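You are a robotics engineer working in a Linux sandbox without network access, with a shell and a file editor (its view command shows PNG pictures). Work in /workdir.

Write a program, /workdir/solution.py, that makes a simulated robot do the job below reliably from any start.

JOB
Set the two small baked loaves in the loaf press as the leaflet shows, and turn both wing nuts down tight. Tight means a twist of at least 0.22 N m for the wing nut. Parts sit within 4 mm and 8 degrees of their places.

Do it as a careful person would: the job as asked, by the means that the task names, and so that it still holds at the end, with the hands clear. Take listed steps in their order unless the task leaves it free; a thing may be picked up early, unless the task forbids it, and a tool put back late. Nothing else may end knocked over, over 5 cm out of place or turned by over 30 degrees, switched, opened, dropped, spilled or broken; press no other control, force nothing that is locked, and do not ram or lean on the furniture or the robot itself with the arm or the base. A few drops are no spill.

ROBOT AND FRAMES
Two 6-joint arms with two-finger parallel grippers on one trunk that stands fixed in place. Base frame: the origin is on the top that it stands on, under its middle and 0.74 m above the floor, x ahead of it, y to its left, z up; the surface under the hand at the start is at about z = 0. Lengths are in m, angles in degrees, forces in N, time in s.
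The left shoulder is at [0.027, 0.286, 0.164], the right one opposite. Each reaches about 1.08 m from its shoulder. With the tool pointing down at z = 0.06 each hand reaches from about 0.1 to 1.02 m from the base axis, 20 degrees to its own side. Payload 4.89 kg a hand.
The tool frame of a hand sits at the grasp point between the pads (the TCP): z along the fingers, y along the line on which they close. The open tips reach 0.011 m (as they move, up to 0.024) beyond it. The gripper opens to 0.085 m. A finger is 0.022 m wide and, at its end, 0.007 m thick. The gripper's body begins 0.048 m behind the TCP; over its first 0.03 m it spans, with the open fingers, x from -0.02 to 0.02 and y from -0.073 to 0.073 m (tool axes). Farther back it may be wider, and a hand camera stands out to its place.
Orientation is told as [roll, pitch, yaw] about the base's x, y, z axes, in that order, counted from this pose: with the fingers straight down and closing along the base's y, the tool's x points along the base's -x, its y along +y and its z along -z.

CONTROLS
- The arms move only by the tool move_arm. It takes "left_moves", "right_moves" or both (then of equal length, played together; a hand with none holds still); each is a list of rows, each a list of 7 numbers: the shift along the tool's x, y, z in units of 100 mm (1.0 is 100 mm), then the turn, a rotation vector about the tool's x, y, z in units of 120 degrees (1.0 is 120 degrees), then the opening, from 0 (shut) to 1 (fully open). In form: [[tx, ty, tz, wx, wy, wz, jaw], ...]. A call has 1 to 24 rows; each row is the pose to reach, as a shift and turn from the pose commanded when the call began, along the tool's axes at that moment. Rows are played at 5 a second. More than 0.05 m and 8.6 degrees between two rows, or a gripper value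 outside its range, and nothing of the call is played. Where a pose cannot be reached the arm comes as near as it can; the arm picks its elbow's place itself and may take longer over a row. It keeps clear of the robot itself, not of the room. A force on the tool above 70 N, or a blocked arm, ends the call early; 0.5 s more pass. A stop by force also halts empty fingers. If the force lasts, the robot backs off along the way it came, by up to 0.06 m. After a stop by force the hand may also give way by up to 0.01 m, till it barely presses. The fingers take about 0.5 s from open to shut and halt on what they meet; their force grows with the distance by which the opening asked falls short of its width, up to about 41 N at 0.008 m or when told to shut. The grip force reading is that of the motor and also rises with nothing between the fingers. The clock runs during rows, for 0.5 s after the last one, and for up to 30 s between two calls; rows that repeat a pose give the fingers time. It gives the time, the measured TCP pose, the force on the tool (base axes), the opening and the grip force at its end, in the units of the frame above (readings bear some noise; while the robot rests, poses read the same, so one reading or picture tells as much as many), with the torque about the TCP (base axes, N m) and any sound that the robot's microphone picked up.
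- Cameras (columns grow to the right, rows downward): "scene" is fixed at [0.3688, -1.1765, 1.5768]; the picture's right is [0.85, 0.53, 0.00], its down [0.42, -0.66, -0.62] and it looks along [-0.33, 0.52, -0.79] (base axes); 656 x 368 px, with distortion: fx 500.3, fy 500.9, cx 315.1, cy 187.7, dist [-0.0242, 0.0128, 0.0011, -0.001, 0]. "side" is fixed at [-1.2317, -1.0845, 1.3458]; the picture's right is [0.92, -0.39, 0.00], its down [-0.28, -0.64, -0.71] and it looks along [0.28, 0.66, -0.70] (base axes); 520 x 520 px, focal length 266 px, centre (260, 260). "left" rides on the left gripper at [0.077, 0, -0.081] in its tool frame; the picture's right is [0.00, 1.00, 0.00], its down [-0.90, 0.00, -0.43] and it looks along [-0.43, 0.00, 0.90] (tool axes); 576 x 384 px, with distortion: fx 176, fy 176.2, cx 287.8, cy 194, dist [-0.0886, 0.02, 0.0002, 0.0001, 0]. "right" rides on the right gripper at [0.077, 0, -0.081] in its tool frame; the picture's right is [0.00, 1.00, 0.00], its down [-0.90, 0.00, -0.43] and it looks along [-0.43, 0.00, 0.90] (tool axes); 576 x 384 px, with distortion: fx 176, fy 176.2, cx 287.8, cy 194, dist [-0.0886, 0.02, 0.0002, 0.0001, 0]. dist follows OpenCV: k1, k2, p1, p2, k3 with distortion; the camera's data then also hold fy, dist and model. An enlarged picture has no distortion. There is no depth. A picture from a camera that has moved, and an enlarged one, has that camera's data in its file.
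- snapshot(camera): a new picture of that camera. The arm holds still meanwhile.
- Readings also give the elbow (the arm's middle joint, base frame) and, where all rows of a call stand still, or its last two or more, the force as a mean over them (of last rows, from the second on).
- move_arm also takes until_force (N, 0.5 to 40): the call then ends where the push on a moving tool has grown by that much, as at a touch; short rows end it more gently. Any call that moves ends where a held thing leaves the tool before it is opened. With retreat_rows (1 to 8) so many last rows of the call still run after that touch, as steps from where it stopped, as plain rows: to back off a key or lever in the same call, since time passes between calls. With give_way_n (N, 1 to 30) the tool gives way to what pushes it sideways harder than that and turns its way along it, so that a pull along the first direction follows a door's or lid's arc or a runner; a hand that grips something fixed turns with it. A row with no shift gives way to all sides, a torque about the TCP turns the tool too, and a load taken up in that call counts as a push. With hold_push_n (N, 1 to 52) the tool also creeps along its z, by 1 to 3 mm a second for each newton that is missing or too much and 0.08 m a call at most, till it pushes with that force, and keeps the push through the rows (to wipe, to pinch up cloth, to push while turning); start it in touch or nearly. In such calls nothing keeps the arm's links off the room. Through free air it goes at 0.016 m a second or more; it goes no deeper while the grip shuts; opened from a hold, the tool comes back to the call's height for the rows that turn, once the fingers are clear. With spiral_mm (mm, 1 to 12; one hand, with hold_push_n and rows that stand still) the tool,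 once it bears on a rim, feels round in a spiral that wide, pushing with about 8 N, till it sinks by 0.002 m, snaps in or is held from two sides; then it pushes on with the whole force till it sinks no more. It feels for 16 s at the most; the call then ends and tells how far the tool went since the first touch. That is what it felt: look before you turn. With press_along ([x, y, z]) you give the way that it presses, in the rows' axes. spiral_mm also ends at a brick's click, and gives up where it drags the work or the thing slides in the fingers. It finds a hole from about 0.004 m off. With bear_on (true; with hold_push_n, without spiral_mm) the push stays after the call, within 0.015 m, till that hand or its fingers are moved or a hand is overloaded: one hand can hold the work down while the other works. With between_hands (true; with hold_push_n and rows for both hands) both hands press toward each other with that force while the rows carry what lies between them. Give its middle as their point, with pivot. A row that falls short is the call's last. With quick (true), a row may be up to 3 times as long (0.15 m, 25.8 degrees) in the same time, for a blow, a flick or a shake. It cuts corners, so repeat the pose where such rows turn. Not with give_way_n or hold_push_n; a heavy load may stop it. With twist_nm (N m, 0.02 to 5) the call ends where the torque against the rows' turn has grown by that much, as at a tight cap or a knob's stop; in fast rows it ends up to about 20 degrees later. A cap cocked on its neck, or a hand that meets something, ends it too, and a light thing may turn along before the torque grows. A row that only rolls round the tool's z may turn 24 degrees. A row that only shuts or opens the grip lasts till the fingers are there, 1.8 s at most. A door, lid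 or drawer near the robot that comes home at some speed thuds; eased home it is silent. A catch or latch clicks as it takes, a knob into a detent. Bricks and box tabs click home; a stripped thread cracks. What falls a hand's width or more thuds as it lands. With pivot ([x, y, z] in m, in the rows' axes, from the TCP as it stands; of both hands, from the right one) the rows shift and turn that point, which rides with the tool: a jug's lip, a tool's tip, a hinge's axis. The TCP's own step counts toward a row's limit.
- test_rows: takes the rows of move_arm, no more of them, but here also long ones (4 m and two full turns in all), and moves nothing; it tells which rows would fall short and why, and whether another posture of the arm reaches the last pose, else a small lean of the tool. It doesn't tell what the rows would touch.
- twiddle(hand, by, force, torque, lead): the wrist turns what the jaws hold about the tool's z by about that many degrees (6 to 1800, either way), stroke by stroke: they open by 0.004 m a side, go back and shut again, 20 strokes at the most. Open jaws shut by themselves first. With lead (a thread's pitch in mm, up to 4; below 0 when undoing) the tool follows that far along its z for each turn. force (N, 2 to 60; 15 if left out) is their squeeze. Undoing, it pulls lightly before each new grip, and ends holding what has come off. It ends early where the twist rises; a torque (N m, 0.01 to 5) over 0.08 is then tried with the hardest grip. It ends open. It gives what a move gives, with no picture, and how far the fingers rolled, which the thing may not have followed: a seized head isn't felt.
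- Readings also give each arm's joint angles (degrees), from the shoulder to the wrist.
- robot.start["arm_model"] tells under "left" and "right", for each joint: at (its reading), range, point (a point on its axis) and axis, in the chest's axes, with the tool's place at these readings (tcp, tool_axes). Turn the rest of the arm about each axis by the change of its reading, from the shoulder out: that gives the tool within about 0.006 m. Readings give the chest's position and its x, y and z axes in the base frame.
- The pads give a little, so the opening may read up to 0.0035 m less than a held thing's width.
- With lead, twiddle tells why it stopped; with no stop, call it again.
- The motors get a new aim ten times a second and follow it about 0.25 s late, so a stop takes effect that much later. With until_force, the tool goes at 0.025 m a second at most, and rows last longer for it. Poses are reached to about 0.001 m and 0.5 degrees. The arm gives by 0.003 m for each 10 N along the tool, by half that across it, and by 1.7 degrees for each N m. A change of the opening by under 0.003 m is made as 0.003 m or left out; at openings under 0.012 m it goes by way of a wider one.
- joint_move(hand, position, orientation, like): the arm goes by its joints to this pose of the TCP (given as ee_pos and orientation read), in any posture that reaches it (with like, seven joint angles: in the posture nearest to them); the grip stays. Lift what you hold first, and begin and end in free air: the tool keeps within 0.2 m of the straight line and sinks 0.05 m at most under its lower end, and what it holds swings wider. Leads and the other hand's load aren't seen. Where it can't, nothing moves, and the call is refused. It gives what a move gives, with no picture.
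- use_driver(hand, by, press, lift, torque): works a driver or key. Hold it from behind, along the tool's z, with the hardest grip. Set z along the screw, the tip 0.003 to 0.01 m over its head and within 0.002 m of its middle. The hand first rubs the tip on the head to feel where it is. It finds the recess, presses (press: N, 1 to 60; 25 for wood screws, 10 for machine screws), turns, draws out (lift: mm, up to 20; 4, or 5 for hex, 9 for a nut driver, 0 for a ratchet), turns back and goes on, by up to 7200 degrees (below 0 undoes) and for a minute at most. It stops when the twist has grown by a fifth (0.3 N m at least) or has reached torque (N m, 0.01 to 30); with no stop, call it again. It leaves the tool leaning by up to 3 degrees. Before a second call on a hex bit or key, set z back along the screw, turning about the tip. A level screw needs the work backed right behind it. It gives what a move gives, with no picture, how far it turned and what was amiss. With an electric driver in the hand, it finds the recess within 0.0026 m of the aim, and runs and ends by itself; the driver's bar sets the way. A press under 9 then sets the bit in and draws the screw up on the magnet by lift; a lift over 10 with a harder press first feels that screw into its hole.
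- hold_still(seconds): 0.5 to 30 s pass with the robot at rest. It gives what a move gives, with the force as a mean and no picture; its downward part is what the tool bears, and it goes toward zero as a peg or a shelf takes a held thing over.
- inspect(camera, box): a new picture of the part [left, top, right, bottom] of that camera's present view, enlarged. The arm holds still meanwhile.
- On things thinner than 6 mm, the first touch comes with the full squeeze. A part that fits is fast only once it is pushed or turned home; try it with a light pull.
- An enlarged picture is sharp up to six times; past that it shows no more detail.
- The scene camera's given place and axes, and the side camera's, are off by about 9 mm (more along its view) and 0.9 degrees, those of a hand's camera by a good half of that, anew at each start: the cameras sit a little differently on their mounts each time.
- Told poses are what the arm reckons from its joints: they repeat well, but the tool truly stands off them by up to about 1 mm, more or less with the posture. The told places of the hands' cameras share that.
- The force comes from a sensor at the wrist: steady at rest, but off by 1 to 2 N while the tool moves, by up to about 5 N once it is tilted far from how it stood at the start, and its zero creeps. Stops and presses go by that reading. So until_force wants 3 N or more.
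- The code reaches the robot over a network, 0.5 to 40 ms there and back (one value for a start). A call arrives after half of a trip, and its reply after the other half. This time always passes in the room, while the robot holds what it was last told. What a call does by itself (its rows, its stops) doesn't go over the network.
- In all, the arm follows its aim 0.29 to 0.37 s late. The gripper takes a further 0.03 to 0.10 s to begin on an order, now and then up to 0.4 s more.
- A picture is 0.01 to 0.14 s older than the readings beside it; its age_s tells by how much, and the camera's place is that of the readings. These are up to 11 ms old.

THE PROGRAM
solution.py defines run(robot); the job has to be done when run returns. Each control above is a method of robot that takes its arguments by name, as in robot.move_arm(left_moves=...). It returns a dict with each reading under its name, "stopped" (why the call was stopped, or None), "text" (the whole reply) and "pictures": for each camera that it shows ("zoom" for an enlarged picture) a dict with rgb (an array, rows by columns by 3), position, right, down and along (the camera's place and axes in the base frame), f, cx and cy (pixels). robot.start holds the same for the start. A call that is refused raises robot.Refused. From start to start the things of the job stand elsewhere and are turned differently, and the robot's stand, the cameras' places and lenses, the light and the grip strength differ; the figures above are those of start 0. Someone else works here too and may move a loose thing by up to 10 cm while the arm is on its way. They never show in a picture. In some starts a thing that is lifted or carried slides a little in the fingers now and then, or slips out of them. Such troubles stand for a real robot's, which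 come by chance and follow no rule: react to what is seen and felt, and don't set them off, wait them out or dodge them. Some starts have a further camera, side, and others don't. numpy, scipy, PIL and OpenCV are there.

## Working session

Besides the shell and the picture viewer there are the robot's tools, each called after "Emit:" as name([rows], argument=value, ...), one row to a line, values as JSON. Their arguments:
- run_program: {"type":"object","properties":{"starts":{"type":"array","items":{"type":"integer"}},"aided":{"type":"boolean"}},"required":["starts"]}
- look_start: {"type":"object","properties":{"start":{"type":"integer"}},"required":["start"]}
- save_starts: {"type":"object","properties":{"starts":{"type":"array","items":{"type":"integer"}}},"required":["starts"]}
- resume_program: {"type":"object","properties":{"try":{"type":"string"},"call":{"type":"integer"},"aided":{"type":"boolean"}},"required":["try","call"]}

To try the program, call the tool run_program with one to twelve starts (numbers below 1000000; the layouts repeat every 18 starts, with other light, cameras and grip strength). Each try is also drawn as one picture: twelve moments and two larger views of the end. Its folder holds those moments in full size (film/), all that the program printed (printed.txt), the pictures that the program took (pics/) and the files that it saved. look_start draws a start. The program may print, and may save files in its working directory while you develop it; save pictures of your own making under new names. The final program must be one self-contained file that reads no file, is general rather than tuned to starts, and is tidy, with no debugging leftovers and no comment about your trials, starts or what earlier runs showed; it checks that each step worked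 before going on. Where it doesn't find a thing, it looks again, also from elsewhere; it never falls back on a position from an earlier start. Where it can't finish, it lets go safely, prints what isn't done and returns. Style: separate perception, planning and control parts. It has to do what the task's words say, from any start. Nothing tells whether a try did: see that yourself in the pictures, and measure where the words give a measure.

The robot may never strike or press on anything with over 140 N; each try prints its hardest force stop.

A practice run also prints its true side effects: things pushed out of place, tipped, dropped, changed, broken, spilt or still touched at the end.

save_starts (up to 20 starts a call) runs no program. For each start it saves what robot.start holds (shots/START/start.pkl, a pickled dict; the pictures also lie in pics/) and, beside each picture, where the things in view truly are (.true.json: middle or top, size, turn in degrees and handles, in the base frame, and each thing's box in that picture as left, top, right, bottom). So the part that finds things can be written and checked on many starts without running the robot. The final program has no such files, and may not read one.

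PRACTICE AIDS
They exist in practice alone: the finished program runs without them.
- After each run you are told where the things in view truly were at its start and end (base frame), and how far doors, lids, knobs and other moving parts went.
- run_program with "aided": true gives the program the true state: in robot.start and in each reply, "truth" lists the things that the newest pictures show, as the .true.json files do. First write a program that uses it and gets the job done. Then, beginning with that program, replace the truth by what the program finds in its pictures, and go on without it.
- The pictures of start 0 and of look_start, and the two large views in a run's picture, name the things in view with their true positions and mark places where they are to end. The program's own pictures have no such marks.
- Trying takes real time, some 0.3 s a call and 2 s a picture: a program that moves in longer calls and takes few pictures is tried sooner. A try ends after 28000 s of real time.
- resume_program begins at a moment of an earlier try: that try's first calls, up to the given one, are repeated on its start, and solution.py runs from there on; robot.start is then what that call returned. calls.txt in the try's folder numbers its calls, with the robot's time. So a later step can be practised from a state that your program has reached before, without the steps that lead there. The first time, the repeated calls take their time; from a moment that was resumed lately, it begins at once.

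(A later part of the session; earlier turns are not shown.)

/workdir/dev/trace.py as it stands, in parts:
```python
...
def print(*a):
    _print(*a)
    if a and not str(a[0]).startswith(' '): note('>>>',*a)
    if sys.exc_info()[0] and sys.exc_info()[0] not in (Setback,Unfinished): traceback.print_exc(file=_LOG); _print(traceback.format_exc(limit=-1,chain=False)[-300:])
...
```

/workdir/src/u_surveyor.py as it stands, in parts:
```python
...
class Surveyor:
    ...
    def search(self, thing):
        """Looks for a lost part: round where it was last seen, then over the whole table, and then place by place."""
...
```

```bash
cd /workdir; cat src/d_kinds.py; python3 dev/err.py runs/03[345]_*; cat /tmp/mg.py
```

```text
def box_solid(length, width, bottom, top, x=0.0, y=0.0, radius=0.0):
    middle, size = MM * np.array([x, y, (bottom + top) / 2]), MM * np.array([length, width, top - bottom])
    return Solid(shift(*middle), size / 2, radius * MM)


def drum_solid(diameter, bottom, top, x=0.0):
    return box_solid(diameter, diameter, bottom, top, x, radius=diameter / 2)


@dataclass
class Rest:
    """A way in which a part can lie on a level floor."""
    tip: np.ndarray         # its turn from upright
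    period: float           # the turn about the vertical that brings it to the same look
    usual: bool = True
    rolls: bool = False     # whether it may also have rolled about its own z
    raised: float = 0.0     # the height of a holder under it

    @property
    def tilt(self):
        return angle(self.tip[:3, 2], EZ)


@dataclass
class Kind:
    name: str
    count: int
    material: str
    shape: Shape
    solids: list
    rests: list
    turns: int              # how many turns about its z leave it looking the same
    least_score: float      # a right fit to a close view scores more than this
    flips: bool = False     # whether it is the same upside down
    yaw_step: float = 15.0  # how finely its turn has to be guessed before a fit
    walls: Shape = None     # if it is hollow
    colour_level: float = 0.7  # the share of its height at which its colour shows best from above
    teeters: tuple = ()     # tilts from which it falls upright, for standing it up with a less steep hand

    def __post_init__(self):
        corners = self.shape.corners
        self.middle = (corners.min(0) + corners.max(0)) / 2
        self.radius = np.linalg.norm(corners - self.middle, axis=1).max()
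        self.skin = np.vstack([corners, self.shape.samples[:, :3]])
        spacing = np.clip(self.radius / 14, 2 * MM, 7 * MM)
        self.surface = sparse(np.vstack([self.skin, self.shape.face_points()]), spacing)
        masses = [solid.half.prod() for solid in self.solids]
        self.centre = np.average([solid.frame[:3, 3] for solid in self.solids], 0, masses)
        self.flip = shift(z=2 * self.middle[2]) @ turn(EX, 180)
        flips = [np.eye(4), self.flip][:1 + self.flips]
        self.symmetries = np.array([turn(EZ, 360 * k / self.turns) @ flip for flip in flips for k in range(self.turns)])

    @property
    def is_round(self):
        return self.turns > 2

    @property
    def tint(self):
        """The material that tells it from the table, from which wooden parts differ only by being yellower."""
        return "yellow wood" if self.material == "wood" else self.material

    @property
    def landings(self):
        """The ways in which it may be let go on a level floor."""
        steady = [rest for rest in self.rests if rest.usual and not rest.raised]
        return steady + [Rest(tip, 360) for tip in self.teeters]

    def landed(self, T):
        """The pose in which it comes to rest when it is let go on a level floor."""
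        if not any(5 < angle(T[:3, 2], EZ) < angle(tip[:3, 2], EZ) + 10 for tip in self.teeters):
            return T
        points = transform(T, self.skin)
        pivot = points[points[:, 2].argmin()]
        return shift(*pivot) @ aligning(T[:3, 2], EZ) @ shift(*-pivot) @ T

    def is_alike(self, A, B):
        """Whether it looks about the same in two poses."""
        return any(distance(A, T) < 4 * MM and turn_between(A, T) < 10 for T in B @ self.symmetries)

    def lying(self, rest, yaw):
        """Its pose in a rest with its middle at the origin."""
        return turn(EZ, yaw) @ rest.tip @ shift(*-self.middle)


UPRIGHT = np.eye(4)
BASE = Kind("base", 1, "blue", base_shape(),
            [box_solid(290, 100, 0, SEAT_Z)] + [box_solid(*ridge) for ridge in RIDGES]
            + [drum_solid(*size, x) for x in (-STUD_X, STUD_X)
               for size in ((15, SEAT_Z, SHOULDER_Z), (8, SHOULDER_Z, STUD_TOP_Z))],
            [Rest(UPRIGHT, 180)], turns=2, least_score=0.38, yaw_step=3)
BAR = Kind("bar", 1, "wood", bar_shape(), [box_solid(284, 32, 0, 14)],
           [Rest(UPRIGHT, 180), Rest(turn(EX, 90), 180, usual=False)],
           turns=2, least_score=0.55, flips=True, yaw_step=2)
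MOULD = Kind("mould", 2, "grey", mould_shape(),
             [box_solid(92, 3, 0, 54, y=y) for y in (-27.5, 27.5)]
             + [box_solid(3, 58, 0, 54, x=x) for x in (-44.5, 44.5)] + [box_solid(92, 58, 0, 3)],
             [Rest(UPRIGHT, 180), Rest(turn(EX, 180), 180, usual=False)]
             + [Rest(turn(axis, tip), 180, usual=False) for axis in (EX, EY) for tip in (-90, 90)],
             turns=2, least_score=0.38, yaw_step=7.5, walls=mould_walls(), colour_level=1)
PLATE = Kind("plate", 2, "grey", plate_shape(), [box_solid(83, 49, 0, 8), drum_solid(16, 8, 29)],
             [Rest(UPRIGHT, 180), Rest(turn(EX, 131), 360, usual=False), Rest(turn(EY, 149), 360, usual=False),
              Rest(turn(EX, 180), 180, usual=False)],
             turns=2, least_score=0.4, yaw_step=7.5, teeters=(turn(EX, 50), turn(EY, 60)))
LOAF = Kind("loaf", 2, "crust", Shape(3 * MM).add_solid(block(82, 48, 0, 40, inset=5.5), 5.5 * MM, creases=False),
            [box_solid(82, 48, 0, 40, radius=5)],
            [Rest(UPRIGHT, 180), Rest(turn(EX, 90), 180, usual=False), Rest(turn(EY, 90), 180, usual=False)],
            turns=2, least_score=0.33, flips=True, yaw_step=7.5)
SPACER = Kind("spacer", 2, "wood", tube_shape(32, 17.3, 30, 2.5 * MM), [drum_solid(32, 0, 30)],
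              [Rest(UPRIGHT, 0), Rest(turn(EX, 90), 180, rolls=True)],
              turns=24, least_score=0.5, flips=True, yaw_step=22.5)
WASHER = Kind("washer", 2, "grey", tube_shape(24, 8.8, 4, 2 * MM), [drum_solid(24, 0, 4)],
              [Rest(UPRIGHT, 0, raised=8 * MM), Rest(UPRIGHT, 0)], turns=24, least_score=0.5, flips=True)
NUT = Kind("wing nut", 2, "grey", nut_shape(), [drum_solid(17, 0, 12), box_solid(42, 3.7, 4, 21)],
           [Rest(UPRIGHT, 180), Rest(turn(EX, 90), 360, rolls=True), Rest(turn(EX, 124), 360, usual=False)],
           turns=2, least_score=0.52, yaw_step=20, teeters=(turn(EX, 26),))
KINDS = (BASE, BAR, MOULD, PLATE, LOAF, SPACER, WASHER, NUT)

BOARD_SHAPE = Shape(12 * MM).add_solid(block(680, 310, 0, 12, inset=1), 1 * MM, creases=False)
BOARD_SOLID = box_solid(680, 310, 0, 12)
PEG_SOLID = drum_solid(13, 12, 25)
LEAFLET_SHAPE = Shape(12 * MM).add_solid(block(420, 326, -0.5, 0.5, y=163), creases=False)
LEAFLET_SOLID = box_solid(424, 332, -150, 4, y=163)
LEAFLET_BEHIND_BOARD = shift(y=0.164) @ turn(EX, 54)
WALL_SOLID = box_solid(3000, 400, 0, 1200, y=200)  # with the window sill that stands out from it
WALL_BEHIND_BOARD = shift(y=0.36)


@dataclass(eq=False)
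class Thing:
    kind: Kind
    pose: np.ndarray = None  # where it is, or was last seen
    lost: bool = False
    placed: bool = False
    refuted: tuple = ()      # poses in which a close look has not shown it

    @property
    def middle(self):
        return transform(self.pose, self.kind.middle)

    def resting_belief(self):
        """How far a closer look may correct the pose of the part where it rests."""
        upright, lying = abs(self.pose[2, 2]) > 0.9995, abs(self.pose[2, 2]) < 0.03
        if upright or lying:
            return resting_belief(self.pose, True, lying and any(rest.rolls for rest in self.kind.rests), 3 * MM)
        return belief([3 * MM, 3 * MM, 0.4 * MM], [1.5, 1.5, 5])

    def solids(self):
        return [solid.at(self.pose) for solid in self.kind.solids]
('_measure_hold', 'bar', 'bar') 35 mean [ 0.22 -0.34 -0.13 -0.4  -0.23] sd [0.54 0.54 0.61 0.51 0.51]
('measure_base', 'bar', 'base') 35 mean [ 0.24 -0.26  0.54 -0.31 -0.22] sd [0.44 0.45 0.28 0.42 0.45]
('measure_host', 'bar', 'base') 35 mean [ 0.22 -0.33  0.51 -0.39 -0.19] sd [0.42 0.47 0.34 0.43 0.42]
('seated', 'bar') 35 mean [ 0.28 -0.25  0.22 -0.31 -0.23] sd [0.51 0.6  0.38 0.58 0.51]
('measure_base', 'loaf', 'base') 74 mean [ 0.09  0.11  0.47 -0.04  0.06] sd [0.39 0.53 0.33 0.52 0.43]
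('measure_host', 'loaf', 'mould') 70 mean [0.3  0.47 0.37 0.12 0.47] sd [0.7  0.78 0.65 0.72 0.8 ]
('seated', 'loaf') 70 mean [-1.1   0.22  0.16 -0.72 -0.04] sd [1.3  0.77 0.67 1.56 0.77]
('_measure_hold', 'mould', 'mould') 70 mean [-0.14 -0.41 -0.14 -0.35  0.23] sd [0.81 0.56 0.65 0.58 0.81]
('measure_base', 'mould', 'base') 70 mean [-0.21 -0.33  0.69 -0.34  0.23] sd [1.22 0.54 0.31 0.52 1.22]
('seated', 'mould') 70 mean [-0.63 -0.25  0.58 -0.19  0.7 ] sd [0.63 0.63 0.61 0.64 0.56]
('_measure_hold', 'plate', 'plate') 70 mean [ 0.18  0.35  0.33 -0.37  0.2 ] sd [0.5  0.54 0.52 0.53 0.49]
('measure_base', 'plate', 'base') 70 mean [ 0.14  0.3   0.44 -0.35  0.17] sd [0.78 0.5  0.28 0.48 0.77]
('measure_host', 'plate', 'mould') 70 mean [-0.25  0.45  0.35 -0.44 -0.17] sd [0.65 0.6  0.67 0.6  0.69]
('seated', 'plate') 70 mean [ 0.31  0.39 -0.62 -0.38  0.26] sd [0.51 0.52 0.62 0.53 0.53]
('_measure_hold', 'spacer', 'spacer') 71 mean [ 0.2  -0.23  0.31  0.02 -0.26] sd [0.59 0.48 0.41 0.53 0.57]
('measure_base', 'spacer', 'base') 72 mean [ 0.28 -0.24  0.56  0.01 -0.3 ] sd [0.48 0.51 0.29 0.45 0.58]
('measure_host', 'spacer', 'plate') 71 mean [ 0.12 -0.18 -0.48 -0.12 -0.38] sd [0.77 0.67 0.98 0.61 0.75]
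('seated', 'spacer') 72 mean [ 0.16 -0.23  0.08 -0.06 -0.3 ] sd [0.53 0.49 0.79 0.48 0.52]
('_measure_hold', 'washer', 'washer') 69 mean [ 0.63 -0.26 -0.12  0.24 -0.57] sd [0.63 0.58 0.6  0.5  0.75]
('measure_base', 'washer', 'base') 69 mean [ 0.21 -0.02  0.39  0.21 -0.35] sd [0.61 0.51 0.39 0.47 0.54]
('measure_host', 'washer', 'base') 69 mean [ 0.13 -0.17  0.45  0.02 -0.37] sd [0.59 0.47 0.39 0.39 0.57]
('seated', 'washer') 69 mean [ 0.39 -0.3   0.09  0.02 -0.47] sd [0.48 0.52 0.45 0.42 0.6 ]
('_measure_hold', 'wing nut', 'wing nut') 68 mean [ 0.35  0.07 -0.05  0.08  0.05] sd [0.51 0.6  0.45 0.48 0.71]
('measure_base', 'wing nut', 'base') 68 mean [0.38 0.08 0.39 0.15 0.03] sd [0.58 0.5  0.42 0.51 0.67]
('measure_host', 'wing nut', 'base') 68 mean [0.31 0.01 0.45 0.04 0.06] sd [0.57 0.47 0.41 0.47 0.65]
('seated', 'wing nut') 68 mean [ 0.38  0.13 -0.06  0.12  0.06] sd [0.42 0.46 0.37 0.42 0.6 ]
plate base along [-3.17 -2.33 -2.26 -2.05  1.08  1.09  1.11  1.18] across [-0.85 -0.82 -0.57 -0.34  1.45  1.52  1.53  1.65]
base-hold [-0.04 -0.05  0.11  0.02 -0.04] [0.87 0.5  0.45 0.47 0.86] [-3.81 -2.8  -2.78  1.06  1.11  1.15]
mould-hold [-0.43  0.11  0.02 -0.06 -0.37] [0.67 0.51 0.75 0.52 0.71] [-1.89 -1.31 -1.3   0.67  1.39  2.69]
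mid [-0.23  0.03  0.06 -0.02 -0.2 ] [0.61 0.43 0.54 0.44 0.62] [-2.02 -1.85 -1.76  0.57  0.69  1.63]
loaf base along [-0.82 -0.6  -0.56 -0.53  0.71  0.74  1.02  1.13] across [-1.32 -1.02 -0.99 -0.81  1.07  1.1   1.12  1.15]
exec(open('/workdir/dev/dv.py').read())
import pickle
np.set_printoptions(precision=2)
KN={k.name:k for k in KINDS}
cases=pickle.load(open('/tmp/mf.pkl','rb'))
V=[]
for tag,f,h,png,g,tr in cases:
    v=View(cv2.imdecode(np.frombuffer(png,np.uint8),1),f['f'],f['centre'],f['tool'],inverse(f['tool'])@f['cam']); v.add_screen(hand_shape(round(g,3)),v.tool)
    v.blockers=[(KN[k].walls or KN[k].shape,T) for k,T,me in f['things'] if not me and distance(T,f['guess'])<KN[k].radius+MOULD.radius+.1]
    V.append(v)
def err(T,mid,name,tr,v):
    m=T[:3,3]+T[:3,2]*mid; c=np.array(min([t for t in tr if name in t['name']],key=lambda t:np.linalg.norm(m-t['centre']))['centre'])
    a=m-v.eye; a[2]=0; a=unit(a); e=(m-c)*1e3; return np.r_[e@a,e@np.cross(EZ,a),e[2]]
def test(H=54,oL=91.5,oW=57.5,iL=86.7,iW=53.3,zi=None,hold=None,inner=True):
    outer=np.vstack([rounded_oblong(oL,oW,6,z) for z in (0,H)]); sh=Shape(4*MM).add_solid(outer)
    if inner: sh.add_loop(rounded_oblong(iL,iW,3.5,zi or H),EZ)
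    R={}
    for (tag,f,h,png,g,tr),v in zip(cases,V):
        fit=fit_shape(sh,f['guess'],[v],f['reach'],f['hold'] if hold is None else hold)
        try: e=err(fit.pose,.027,'mould',tr,v)
        except ValueError: continue
        if h: e=e-err(h['pose'],.0145,'plate',tr,v)
        R.setdefault(tag,[]).append(np.r_[fit.score,e])
    print(dict(H=H,oL=oL,oW=oW,iL=iL,iW=iW,zi=zi,inner=inner),*[f'{k} {np.mean(r,0)} {np.std(r,0)[1:3]}' for k,r in R.items()],sep='\n    ',flush=True)
if __name__=='__main__':
    test(); test(H=53.5); test(H=53); test(iW=52.5); test(iW=51.5); test(oW=56.8);test(oW=58.2); test(inner=False)
```

```bash
cd /workdir; cat > dev/probes.py <<'E'
"""probes.py RUNS: how many probes each insertion took"""
import sys,re,collections
C=collections.defaultdict(collections.Counter); H=collections.defaultdict(list)
for d in sys.argv[1:]:
    kind=None; n=0; held=False; last=None
    for l in open(d+'/notes.txt'):
        m=re.search(r'PICK (base|mould|loaf|plate|spacer|bar|washer|wing nut)',l)
        if m: kind=None if 'STAGE' in l else m.group(1); n=0; held=False
        if 'held gap' in l: held=True
        if held and kind and ' feel ' in l: n+=1; last=float(re.search(r'left \[([^\]]*)\]',l).group(1).split()[2])
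        if kind and 'finds_seated' in l and n: C[kind][n]+=1; H[kind].append(last); kind=None
        if kind and 'does not go' in l: C[kind]['fail']+=1; n=0
import numpy as np
for k in C: print(k,sorted(C[k].items(),key=lambda kv:(isinstance(kv[0],str),kv[0])),'last z pct',np.percentile(H[k],[0,10,50,90,100]).round(1))
E
python3 dev/probes.py runs/03[345]_*
```

```text
mould [(1, 35), (2, 26), (3, 2), (4, 2), (5, 1), (6, 2), (7, 2), ('fail', 4)] last z pct [0.5 0.8 1.4 2.1 3.1]
loaf [(1, 70)] last z pct [-0.9 -0.5  0.   0.5  1. ]
plate [(1, 65), (3, 1), (6, 3), (16, 1)] last z pct [-0.9 -0.4  0.1  0.6  0.7]
spacer [(1, 71)] last z pct [-0.9 -0.5 -0.1  0.3  0.6]
bar [(1, 33), (4, 1), (5, 1)] last z pct [0.3 0.8 1.4 2.4 3.4]
washer [(1, 65), (2, 1), (3, 3)] last z pct [-0.7 -0.3  0.2  0.6  0.9]
wing nut [(1, 64), (2, 4)] last z pct [-0.6  0.4  0.8  1.1  1.5]
```

```bash
cd /workdir; cat src/e_finder.py; cat src/n_room.py
```

```text
# ======================================================================================
# Perception: finding the board and the parts
# ======================================================================================

def square(point, reach):
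    """The region (x from, x to, y from, y to) round a point."""
    return point[0] - reach, point[0] + reach, point[1] - reach, point[1] + reach


class Plan:
    """A level grid over a region, on which views can be laid together."""

    def __init__(self, region, step):
        self.step = step
        self.x, self.y = np.meshgrid(np.arange(*region[:2], step), np.arange(*region[2:], step))

    def points(self, z):
        return np.stack([self.x, self.y, z + 0 * self.x], -1)

    def cells(self, points):
        """The rows and the columns of points."""
        steps = np.rint((points[..., :2] - [self.x[0, 0], self.y[0, 0]]) / self.step).astype(int)
        return steps[..., 1], steps[..., 0]

    def material(self, views, name, z, besides=()):
        """The mean likelihood of a material at a height, leaving out the pixels of some known parts."""
        total, count = np.zeros(self.x.shape, np.float32), np.zeros(self.x.shape, np.float32)
        for view in views:
            pixels = view.project(self.points(z))[0]
            known = np.zeros_like(view.filled, np.uint8)
            for thing in besides:
                known |= view.silhouette(thing.kind.shape, thing.pose)
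            free = view.open_pixels() & (cv2.dilate(known, np.ones((5, 5))) == 0)
            shown = sample(free.astype(np.uint8), pixels) > 0
            total += shown * sample(view.material(name), pixels)
            count += shown
        return total / np.maximum(count, 1)

    def stencil(self, shape, T, band):
        """A filter that takes the mean over a shape's footprint, less the mean over a band round it."""
        half = int((np.abs(transform(T, shape.corners)[:, :2]).max() + band) / self.step) + 2
        inside = np.zeros((2 * half + 1, 2 * half + 1), np.uint8)
        for piece in shape.pieces:
            outline = np.rint(8 * (transform(T, piece)[:, :2] / self.step + half)).astype(np.int32)
            cv2.fillConvexPoly(inside, cv2.convexHull(outline), 1, shift=3)
        around = band_round(inside, band / self.step)
        return (inside / inside.sum() - around / around.sum()).astype(np.float32)


def band_round(mask, width):
    gaps = cv2.distanceTransform(1 - mask, cv2.DIST_L2, 3)
    return (gaps > 0) & (gaps <= max(width, 1.5))


def lone_peaks(image, reach):
    """How far each peak of an image stands out from whatever runs on for a reach to two opposite sides."""
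    ways = ring(2 * reach / MM, 0, sides=24)[:12, :2].round()
    stripes = np.max([np.minimum(*(ndimage.shift(image, side * way, order=0) for side in (-1, 1))) for way in ways], 0)
    return (image - stripes.clip(0)) * (image == ndimage.maximum_filter(image, 7))


def board_hue(views):
    """The hue of the green board as one camera shows it."""
    hues = np.vstack([view.hues()[view.filled][::23] for view in views])
    green = np.array(PLAIN_GREEN)
    for reach in (0.22, 0.15, 0.1, 0.1):
        near = np.linalg.norm(hues - green, axis=1) < reach
        if near.any():
            green = np.median(hues[near], 0)
    return green


def find_board(views, region):
    """The pose of the green board, with its y pointing away from the robot, or None."""
    plan = Plan(region, 3 * MM)
    height = 2 * BOARD_SOLID.half[2]
    green = ndimage.binary_opening(plan.material(views, "green", height) > 0.6, iterations=3)
    if green.sum() * plan.step ** 2 < BOARD_SOLID.half[0] * BOARD_SOLID.half[1]:
        return None
    corners = cv2.boxPoints(cv2.minAreaRect(np.c_[plan.x[green], plan.y[green]].astype(np.float32))).astype(float)
    length = max(corners[1] - corners[0], corners[2] - corners[1], key=np.linalg.norm)
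    guess = shift(*corners.mean(0)) @ turn(EZ, heading(length * -np.sign(length[1])))
    return fit_shape(BOARD_SHAPE, guess, views, 14 * MM, belief([0.02, 0.02, 1e-6], [1e-4, 1e-4, 3]), 0.8 * MM).pose


def find_leaflet(views, board):
    """The pose of the leaflet that stands behind the board."""
    hold = belief([0.03, 0.03, 1e-6], [1e-4, 1e-4, 3])
    fits = [fit_shape(LEAFLET_SHAPE, board @ shift(x=along) @ LEAFLET_BEHIND_BOARD, views, 16 * MM, hold, 1 * MM)
            for along in (0, -0.025, 0.025)]
    return max(fits, key=lambda fit: fit.score).pose


class Ground:
    """The table top and solids on it, on which parts come to rest."""
    TIPPINGS = [np.array([np.eye(3)] + [turn(axis, step)[:3, :3] for axis in ring(2000, 0, sides=24)])
                for step in (8, 8, 8, 8, 4, 2, 1)]

    def __init__(self, solids):
        self.solids = solids

    def heights(self, points):
        """The height of the topmost surface at the place of each point."""
        heights = np.zeros(points.shape[:-1])
        for solid in self.solids:
            near = ((points[..., :2] > solid.low[:2]) & (points[..., :2] < solid.high[:2])).all(-1)
            if near.any():
                heights[near] = np.maximum(heights[near], solid.tops(points[near]))
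        return heights

    def gap(self, kind, T):
        """How far a part stays from all that could carry it; below zero where it is sunk into something."""
        points = transform(T, kind.surface)
        low, high = points.min(0) - 0.02, points.max(0) + 0.02
        near = [solid for solid in self.solids if (solid.low < high).all() and (solid.high > low).all()]
        return min([points[:, 2].min()] + [solid.distances(points).min() for solid in near])

    def level(self, kind, T):
        """The pose of a part that is set down, without tipping, on what is under its middle."""
        return moved(T, EZ * (self.heights(transform(T, [kind.middle]))[0] - transform(T, kind.skin)[:, 2].min()))

    def resting(self, kind, T):
        """The poses in which a part may come to rest at a place: level, and tipped over whatever is uneven there."""
        poses, centre = [self.level(kind, T)], transform(T, kind.centre)
        plan = Plan(square(centre, 1.5 * kind.radius + 0.02), max(1.5 * MM, kind.radius / 60))
        relief, points = ndimage.maximum_filter(self.heights(plan.points(0)), 2), transform(T, kind.surface)
        if np.ptp(relief[plan.cells(points + 5 * MM * unit(points - centre))]) < MM:
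            return poses
        for pivot in centre + np.vstack([0 * EZ, ring(min(kind.radius / 3 / MM, 16), 0, sides=6)]):
            R = np.eye(3)
            for tippings in self.TIPPINGS:
                tipped = pivot * [1, 1, 0] + (points - pivot) @ (tippings @ R).swapaxes(1, 2)
                lifts = (relief[plan.cells(tipped)] - tipped[..., 2]).max(1)
                R = tippings[(lifts + 1e-6 * np.sign(np.arange(len(lifts)))).argmin()] @ R
            settled = pose(R, (*pivot[:2], lifts.min())) @ shift(*-pivot) @ T
            if all(turn_between(settled, known) > 5 or distance(settled, known) > 4 * MM for known in poses):
                poses.append(settled)
        return poses


def find_bar(views, board, region):
    """Roughly the pose of the bar, by the streak of wood that it makes on the board; or None."""
    plan, height = Plan(region, 3 * MM), 2 * BOARD_SOLID.half[2]
    on_board = ndimage.binary_erosion(Ground([BOARD_SOLID.at(board)]).heights(plan.points(0)), iterations=6)
    wood = on_board * sum(plan.material(views, name, height + 0.01) for name in ("wood", "crust"))
    guesses = [shift(z=height) @ turn(EZ, yaw) for yaw in np.arange(0, 180, BAR.yaw_step)]
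    responses = np.array([cv2.filter2D(wood, -1, plan.stencil(BAR.shape, T, 8 * MM)) for T in guesses])
    best, *peak = np.unravel_index(responses.argmax(), responses.shape)
    return moved(guesses[best], plan.points(0)[tuple(peak)]) if responses.max() > 0.3 else None


def colour_contrast(kind, T, views):
    """How much more of the part's material its silhouette holds than a band round it."""
    contrasts, weights = [], []
    for view in views:
        pixels, depth = view.project(transform(T, kind.shape.corners))
        band = 4 * MM * view.f / depth.mean()
        low, high = (np.clip(end, 0, view.size).astype(int) for end in (pixels.min(0) - band, pixels.max(0) + band + 2))
        if (high - low).min() > 4:
            window = np.s_[low[1]:high[1], low[0]:high[0]]
            inside, shown = view.silhouette(kind.shape, T, low, high - low), view.open_pixels()[window]
            likely = view.material(kind.tint)[window]
            within, around = likely[shown & (inside > 0)], likely[shown & band_round(inside, band)]
            if len(around) > 20 and len(within) > 0.3 * inside.sum() > 0:
                contrasts.append(within.mean() - around.mean())
                weights.append(len(within) * (depth.mean() / view.f) ** 2)  # the area in sight
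    return float(np.average(contrasts, weights=weights)) if contrasts else 0.0


def top_likeness(kind, T, view):
    """How well the colours on top of an upright part, a little inside its outline, suit its material."""
    body = kind.shape.pieces[0]
    outline = body[ConvexHull(body[:, :2]).vertices, :2]
    band = 0.75 * np.linspace(outline, np.roll(outline, 1, 0), 8, endpoint=False).reshape(-1, 2)
    probes = transform(T, np.c_[band, np.full(len(band), body[:, 2].max())])
    probes = probes[view.sees(probes)]
    return float(sample(view.material(kind.material), view.project(probes)[0][None]).mean()) if len(probes) else 0.0


def resting_belief(T, level, rolls=False, spread=8 * MM):
    """What is known beforehand of a part that rests at about a pose."""
    rise, tilt = (0.15 * MM, 0.15) if level else (4 * MM, 7)
    hold = belief([spread, spread, rise], [tilt, tilt, 20])
    if rolls and level:
        axis = T[:3, 2]
        hold[3:, 3:] = belief(1, [0.7, 15, 20], pose(np.c_[unit(np.cross(axis, EZ)), axis, EZ]))[3:, 3:]
    return hold


def hollowness(walls, T, views):
    """Above zero where the edges inside a hollow part are seen, and below zero where they ought to be but are not."""
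    matches = [EdgeMatch(view, walls, T, 3 * MM) for view in views]
    support = sum((match.pull(T, 1.2 * MM)[4] - 0.25).sum() for match in matches if match.count)
    return support / (len(views) * len(walls.samples))


def judged(kind, fit, views):
    """A fit whose score also counts what is seen within its silhouette."""
    if fit.score == 0:
        return fit
    inner = 0.0 if kind.walls is None else hollowness(kind.walls, fit.pose, views)
    colour = min(1.0, colour_contrast(kind, fit.pose, views) / 0.8)
    return replace(fit, score=(0.6 * fit.score + 0.4 * colour + 0.7 * inner) * min(1.0, 0.5 + fit.seen))


class Finder:
    """Searches views of a region for the parts of one kind: first by colour and footprint, then by their edges."""
    HOPELESS_SCORE, GOOD_SCORE, SURE_SCORE = 0.3, 0.45, 0.68
    LEAST_CONTRAST = 0.12

    def __init__(self, kind, views, region, scene):
        self.kind, self.views, self.region, self.scene = kind, views, region, scene
        self.floor, self.heap, self.world = scene.floor(), scene.heap(), Ground(scene.solids())
        self.alike = [thing for thing in scene.known() if thing.kind.material == kind.material]
        self.least_score = self.HOPELESS_SCORE if kind is BASE else self.GOOD_SCORE  # much of the base may be covered

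    def find(self, count):
        """The poses of up to count parts besides the known ones, the surest first."""
        usual, unusual = ([rest for rest in self.kind.rests if rest.usual == usual] for usual in (True, False))
        piled = [rest for rest in self.kind.rests if not rest.raised]
        fits = []
        stages = ((usual, self.floor, self.alike), (unusual, self.floor, self.alike), (piled, self.heap, ()))
        for rests, ground, besides in stages:
            places = itertools.islice(self._places(rests, ground, besides), count + 4)
            while len(self._apart(fits, self.SURE_SCORE)) < count and rests and (guesses := next(places, None)):
                fits.append(self._best_fit(guesses, ground))
        return self._apart(fits, self.least_score)[:count]

    def misses(self, thing):
        """Whether the views show the place of a known part, and the part is not there."""
        (x, y, _), views = thing.middle, self._showing(thing.middle)
        if not (views and self.region[0] < x < self.region[1] and self.region[2] < y < self.region[3]):
            return False
        fit = self.scene.fitted(thing, views, thing.pose, 4 * MM, thing.resting_belief())
        return fit.seen > 0.3 and judged(self.kind, fit, views).score < self.least_score

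    def _showing(self, point):
        """The views in which nothing but other parts may hide a point."""
        for view in self.views:
            view.blockers = []
        return [view for view in self.views if view.sees(point[None])[0]]

    def _apart(self, fits, least_score):
        """The poses of the good fits, the best first, without those in the place of a known part or a better fit."""
        middles, poses = [thing.middle for thing in self.scene.known() if thing.kind is self.kind], []
        for fit in sorted(fits, key=lambda fit: -fit.score):
            middle = transform(fit.pose, self.kind.middle)
            nearest = min((np.hypot(*(middle - taken)[:2]) for taken in middles), default=np.inf)
            if fit.score > least_score and nearest > min(0.6 * self.kind.radius, 0.03):
                middles.append(middle)
                poses.append(fit.pose)
        return poses

    def _places(self, rests, ground, besides):
        """For one place after the other, the likeliest first: the (rest, pose) guesses that suit the colours there."""
        kind = self.kind
        plan = Plan(self.region, 3 * MM if kind.radius > 0.04 else 1.5 * MM)
        relief, guesses, responses = ground.heights(plan.points(0)), [], []
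        for rest in rests:
            height = np.ptp(transform(rest.tip, kind.shape.pieces[0])[:, 2])
            likely = plan.material(self.views, kind.tint, relief + rest.raised + kind.colour_level * height, besides)
            for yaw in np.arange(0, max(rest.period, 1), kind.yaw_step):
                guesses.append((rest, kind.lying(rest, yaw)))
                responses.append(cv2.filter2D(likely, -1, plan.stencil(kind.shape, guesses[-1][1], 8 * MM)))
        responses = np.array(responses)
        peaks = lone_peaks(responses.max(0), 1.6 * kind.radius / plan.step)
        peaks *= Ground(self.scene.furniture()).heights(plan.points(0)) == 0
        while peaks.max() > self.LEAST_CONTRAST:
            peak = np.unravel_index(peaks.argmax(), peaks.shape)
            gaps = np.hypot(plan.x - plan.x[peak], plan.y - plan.y[peak])
            near = gaps < 8 * MM
            local, x, y = responses[:, near], plan.x[near], plan.y[near]
            order = np.argsort(-local.max(1))
            if kind.radius > 0.04:
                order = [k for rest in rests for k in [k for k in order if guesses[k][0] is rest][:3]]
            yield [(guesses[k][0], shift(x[local[k].argmax()], y[local[k].argmax()]) @ guesses[k][1]) for k in order]
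            peaks[gaps < min(1.2 * kind.radius, 0.05)] = 0

    def _best_fit(self, guesses, ground):
        """The best fit from the guesses at one place; a doubtful one is tried again from all round it."""
        views = self._showing(transform(ground.level(self.kind, guesses[0][1]), self.kind.middle)) or self.views
        tried = sorted(((self._rested_fit(rest, guess, ground, views), rest, guess) for rest, guess in guesses),
                       key=lambda entry: entry[0].score)
        best = tried[-1][0]
        for _, rest, guess in {id(entry[1]): entry for entry in tried}.values():
            for way in ring(16, 0, sides=6):
                if self.HOPELESS_SCORE < best.score < self.SURE_SCORE:
                    again = self._rested_fit(rest, moved(guess, way), ground, views)
                    best = max(best, again, key=lambda fit: fit.score)
        if self.kind.walls:  # a hollow part has the same outline with its opening at the other end
            turned = best.pose @ self.kind.flip
            if hollowness(self.kind.walls, turned, views) > hollowness(self.kind.walls, best.pose, views) + 0.04:
                return replace(best, pose=turned)
        return best

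    def _rested_fit(self, rest, guess, ground, views):
        fits = []
        for T in ground.resting(self.kind, guess):
            level = turn_between(T, guess) < 0.5
            hold = resting_belief(T, level, rest.rolls)
            fit = fit_shape(self.kind.shape, moved(T, EZ * rest.raised), views, 6 * MM, hold)
            if fit.score > self.HOPELESS_SCORE and not level:
                fit = fit_shape(self.kind.shape, fit.pose, views, 5 * MM, hold)
            fit = judged(self.kind, fit, views)
            fits.append(replace(fit, score=fit.score - self._doubt(rest, fit.pose)))
        return max(fits, key=lambda fit: fit.score)

    def _doubt(self, rest, T):
        """What speaks against a pose: it is rare, unsupported or refuted, or a known part has its colour there."""
        explained = any(Ground(thing.solids()).heights(transform(T, [self.kind.middle])).any() for thing in self.alike)
        unsupported = 0.0 if rest.raised else np.clip(abs(self.world.gap(self.kind, T)) / MM - 2.5, 0, 10)
        refutations = sum(self.kind.is_alike(T, refuted)
                          for thing in self.scene.of_kind(self.kind) for refuted in thing.refuted)
        untouched = all(thing.pose is None for thing in self.scene.of_kind(self.kind))
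        return (0.12 if untouched else 0.04) * (not rest.usual) + 0.04 * unsupported + 0.08 * (explained + refutations)


@functools.lru_cache(256)
def hand_balls(gap):
    """Balls that fill the gripper at an opening, in the tool frame: those of its body, then the fingers'."""
    y, z = gap / 2 / MM, finger_reach(gap) / MM
    body = [(0, 0, -120, 42), (0, 0, -155, 41), (0, 0, -190, 41), (0, 0, -225, 44), (0, 0, -260, 46),
            (80, 0, -99, 20), (52, 0, -115, 13), (-42, 0, -96, 18), (-42, 0, -112, 18),
            (0, 9, -68, 21), (0, -9, -68, 21), (0, 24, -88, 21), (0, -24, -88, 21)]
    finger = [(x, y + 3.5, z - back, 3.7) for x in (-7.5, 0, 7.5) for back in (3.7, 10, 17, 25, 33)]
    finger += [(x, y + out, z, 0) for x in (-10.5, 10.5) for out in (0, 7)]
    finger += [(0, y + 7, z - back, 7) for back in (13, 24, 35)]
    for x in (-1, 1):
        finger += list(string_of_balls((5 * x, y + 25, z - 51), (5 * x, 61, -85), 10, 4))
        finger += list(string_of_balls((11 * x, y + 9, z - 46), (11 * x, 13, -77), 9, 4))
    return MM * np.array(body), MM * np.vstack([finger, np.array(finger) * [1, -1, 1, 1]])


class Room:
    """The solids and balls that a moving arm has to keep clear of."""
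    FAR = 0.03

    def __init__(self, solids, balls):
        self.solids, self.balls = solids, balls

    def clearance(self, centres, radii, floor=0.0):
        """For each row of balls, its least distance from anything in the room, up to FAR."""
        gaps = np.minimum(centres[..., 2] - radii - floor, self.FAR)
        low, high = centres.min((0, 1)) - radii.max() - self.FAR, centres.max((0, 1)) + radii.max() + self.FAR
        radii = np.broadcast_to(radii, gaps.shape)
        for solid in self.solids:
            if (solid.low < high).all() and (solid.high > low).all():
                near = centres[..., 2] - radii < solid.high[2] + self.FAR
                gaps[near] = np.minimum(gaps[near], solid.distances(centres[near]) - radii[near])
        for ball in self.balls:
            if (ball[:3] - ball[3] < high).all() and (ball[:3] + ball[3] > low).all():
                gaps = np.minimum(gaps, np.linalg.norm(centres - ball[:3], axis=-1) - ball[3] - radii)
        return gaps.min(1)


def placed_balls(poses, balls):
    return np.einsum("nij,mj->nmi", poses[:, :3, :3], balls[:, :3]) + poses[:, None, :3, 3]


def ball_gaps(centres, radii, other_centres, other_radii):
    """Row by row, the least distance between two sets of balls."""
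    squares = (centres ** 2).sum(-1)[:, :, None] + (other_centres ** 2).sum(-1)[:, None]
    squares = squares - 2 * centres @ other_centres.swapaxes(1, 2)
    return (np.sqrt(np.abs(squares)) - radii[:, None] - other_radii).min((1, 2))


@functools.lru_cache(1)
def open_hand_balls():
    """A few balls that fill the fully open hand: those of the gripper, then those of the wrist behind it."""
    body, fingers = hand_balls(FULL_OPENING)
    balls = np.vstack([body, fingers[fingers[:, 3] > 5 * MM]])
    return balls[balls[:, 2] > -0.14], balls[balls[:, 2] <= -0.14]


class Reach:
    """Tells where one arm can go in a room."""
    ARM_MARGIN, BODY_MARGIN = 16 * MM, 2 * MM
    SELF_MARGIN = 26 * MM  # the robot will not bring its own parts any nearer to each other
    BLOCKED = -2 * MM

    def __init__(self, kinematics, room, floor):
        self.kinematics, self.room = kinematics, room
        self.floor = floor  # the height that the hand and its load have to stay above

    def check(self, poses, gap, load=None):
        """Joint angles and clearances of a stack of tool poses; the clearance is -1 where out of reach."""
        angles, reached = self.kinematics.solve(poses)
        clearance = np.where(reached, Room.FAR, -1.0)
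        body, fingers = hand_balls(round(gap, 3))
        for balls in (fingers, body + [0, 0, 0, self.BODY_MARGIN], load):
            alive = clearance > self.BLOCKED
            if balls is not None and alive.any():
                gaps = self.room.clearance(placed_balls(poses[alive], balls), balls[:, 3], self.floor)
                clearance[alive] = np.minimum(clearance[alive], gaps)
        alive = clearance > self.BLOCKED
        if alive.any():
            clearance[alive] = np.minimum(clearance[alive], self._arm_clearance(angles[alive], poses[alive], load))
        return angles, clearance

    def _arm_clearance(self, angles, poses, load):
        """How far the arm's links stay from the room, from each other and from the hand and its load."""
        arm = self.kinematics
        link, centres, radii = arm.link_of_ball, arm.link_centres(angles), arm.balls[:, 3]
        gripper, wrist = open_hand_balls()
        pairs = [(placed_balls(poses, gripper), gripper[:, 3] + self.SELF_MARGIN, link < 4),
                 (placed_balls(poses, wrist), wrist[:, 3] + self.SELF_MARGIN, link < 2),
                 (centres[:, link > 2], radii[link > 2] + self.SELF_MARGIN + 8 * MM, link < 2)]
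        if load is not None:
            pairs.append((placed_balls(poses, load[::4]), load[::4, 3] + self.ARM_MARGIN, link < 4))
        gaps = [ball_gaps(places, sizes, centres[:, near], radii[near]) for places, sizes, near in pairs]
        return np.min(gaps + [self.room.clearance(centres[:, link > 0], radii[link > 0] + self.ARM_MARGIN)], 0)


def arm_balls(kinematics, angles):
    """Balls that the other arm has to keep out of, in the base frame."""
    hand = np.vstack(open_hand_balls())
    centres = np.vstack([kinematics.link_centres(angles)[0], placed_balls(kinematics.poses(angles), hand)[0]])
    return np.c_[centres, np.r_[kinematics.balls[:, 3], hand[:, 3]] + Reach.SELF_MARGIN]


def load_balls(kind, in_hand):
    """Points all over a held part, in the tool frame."""
    points = sparse(kind.skin, 8 * MM)
    return np.c_[transform(in_hand, points), np.full(len(points), 2 * MM)]
```

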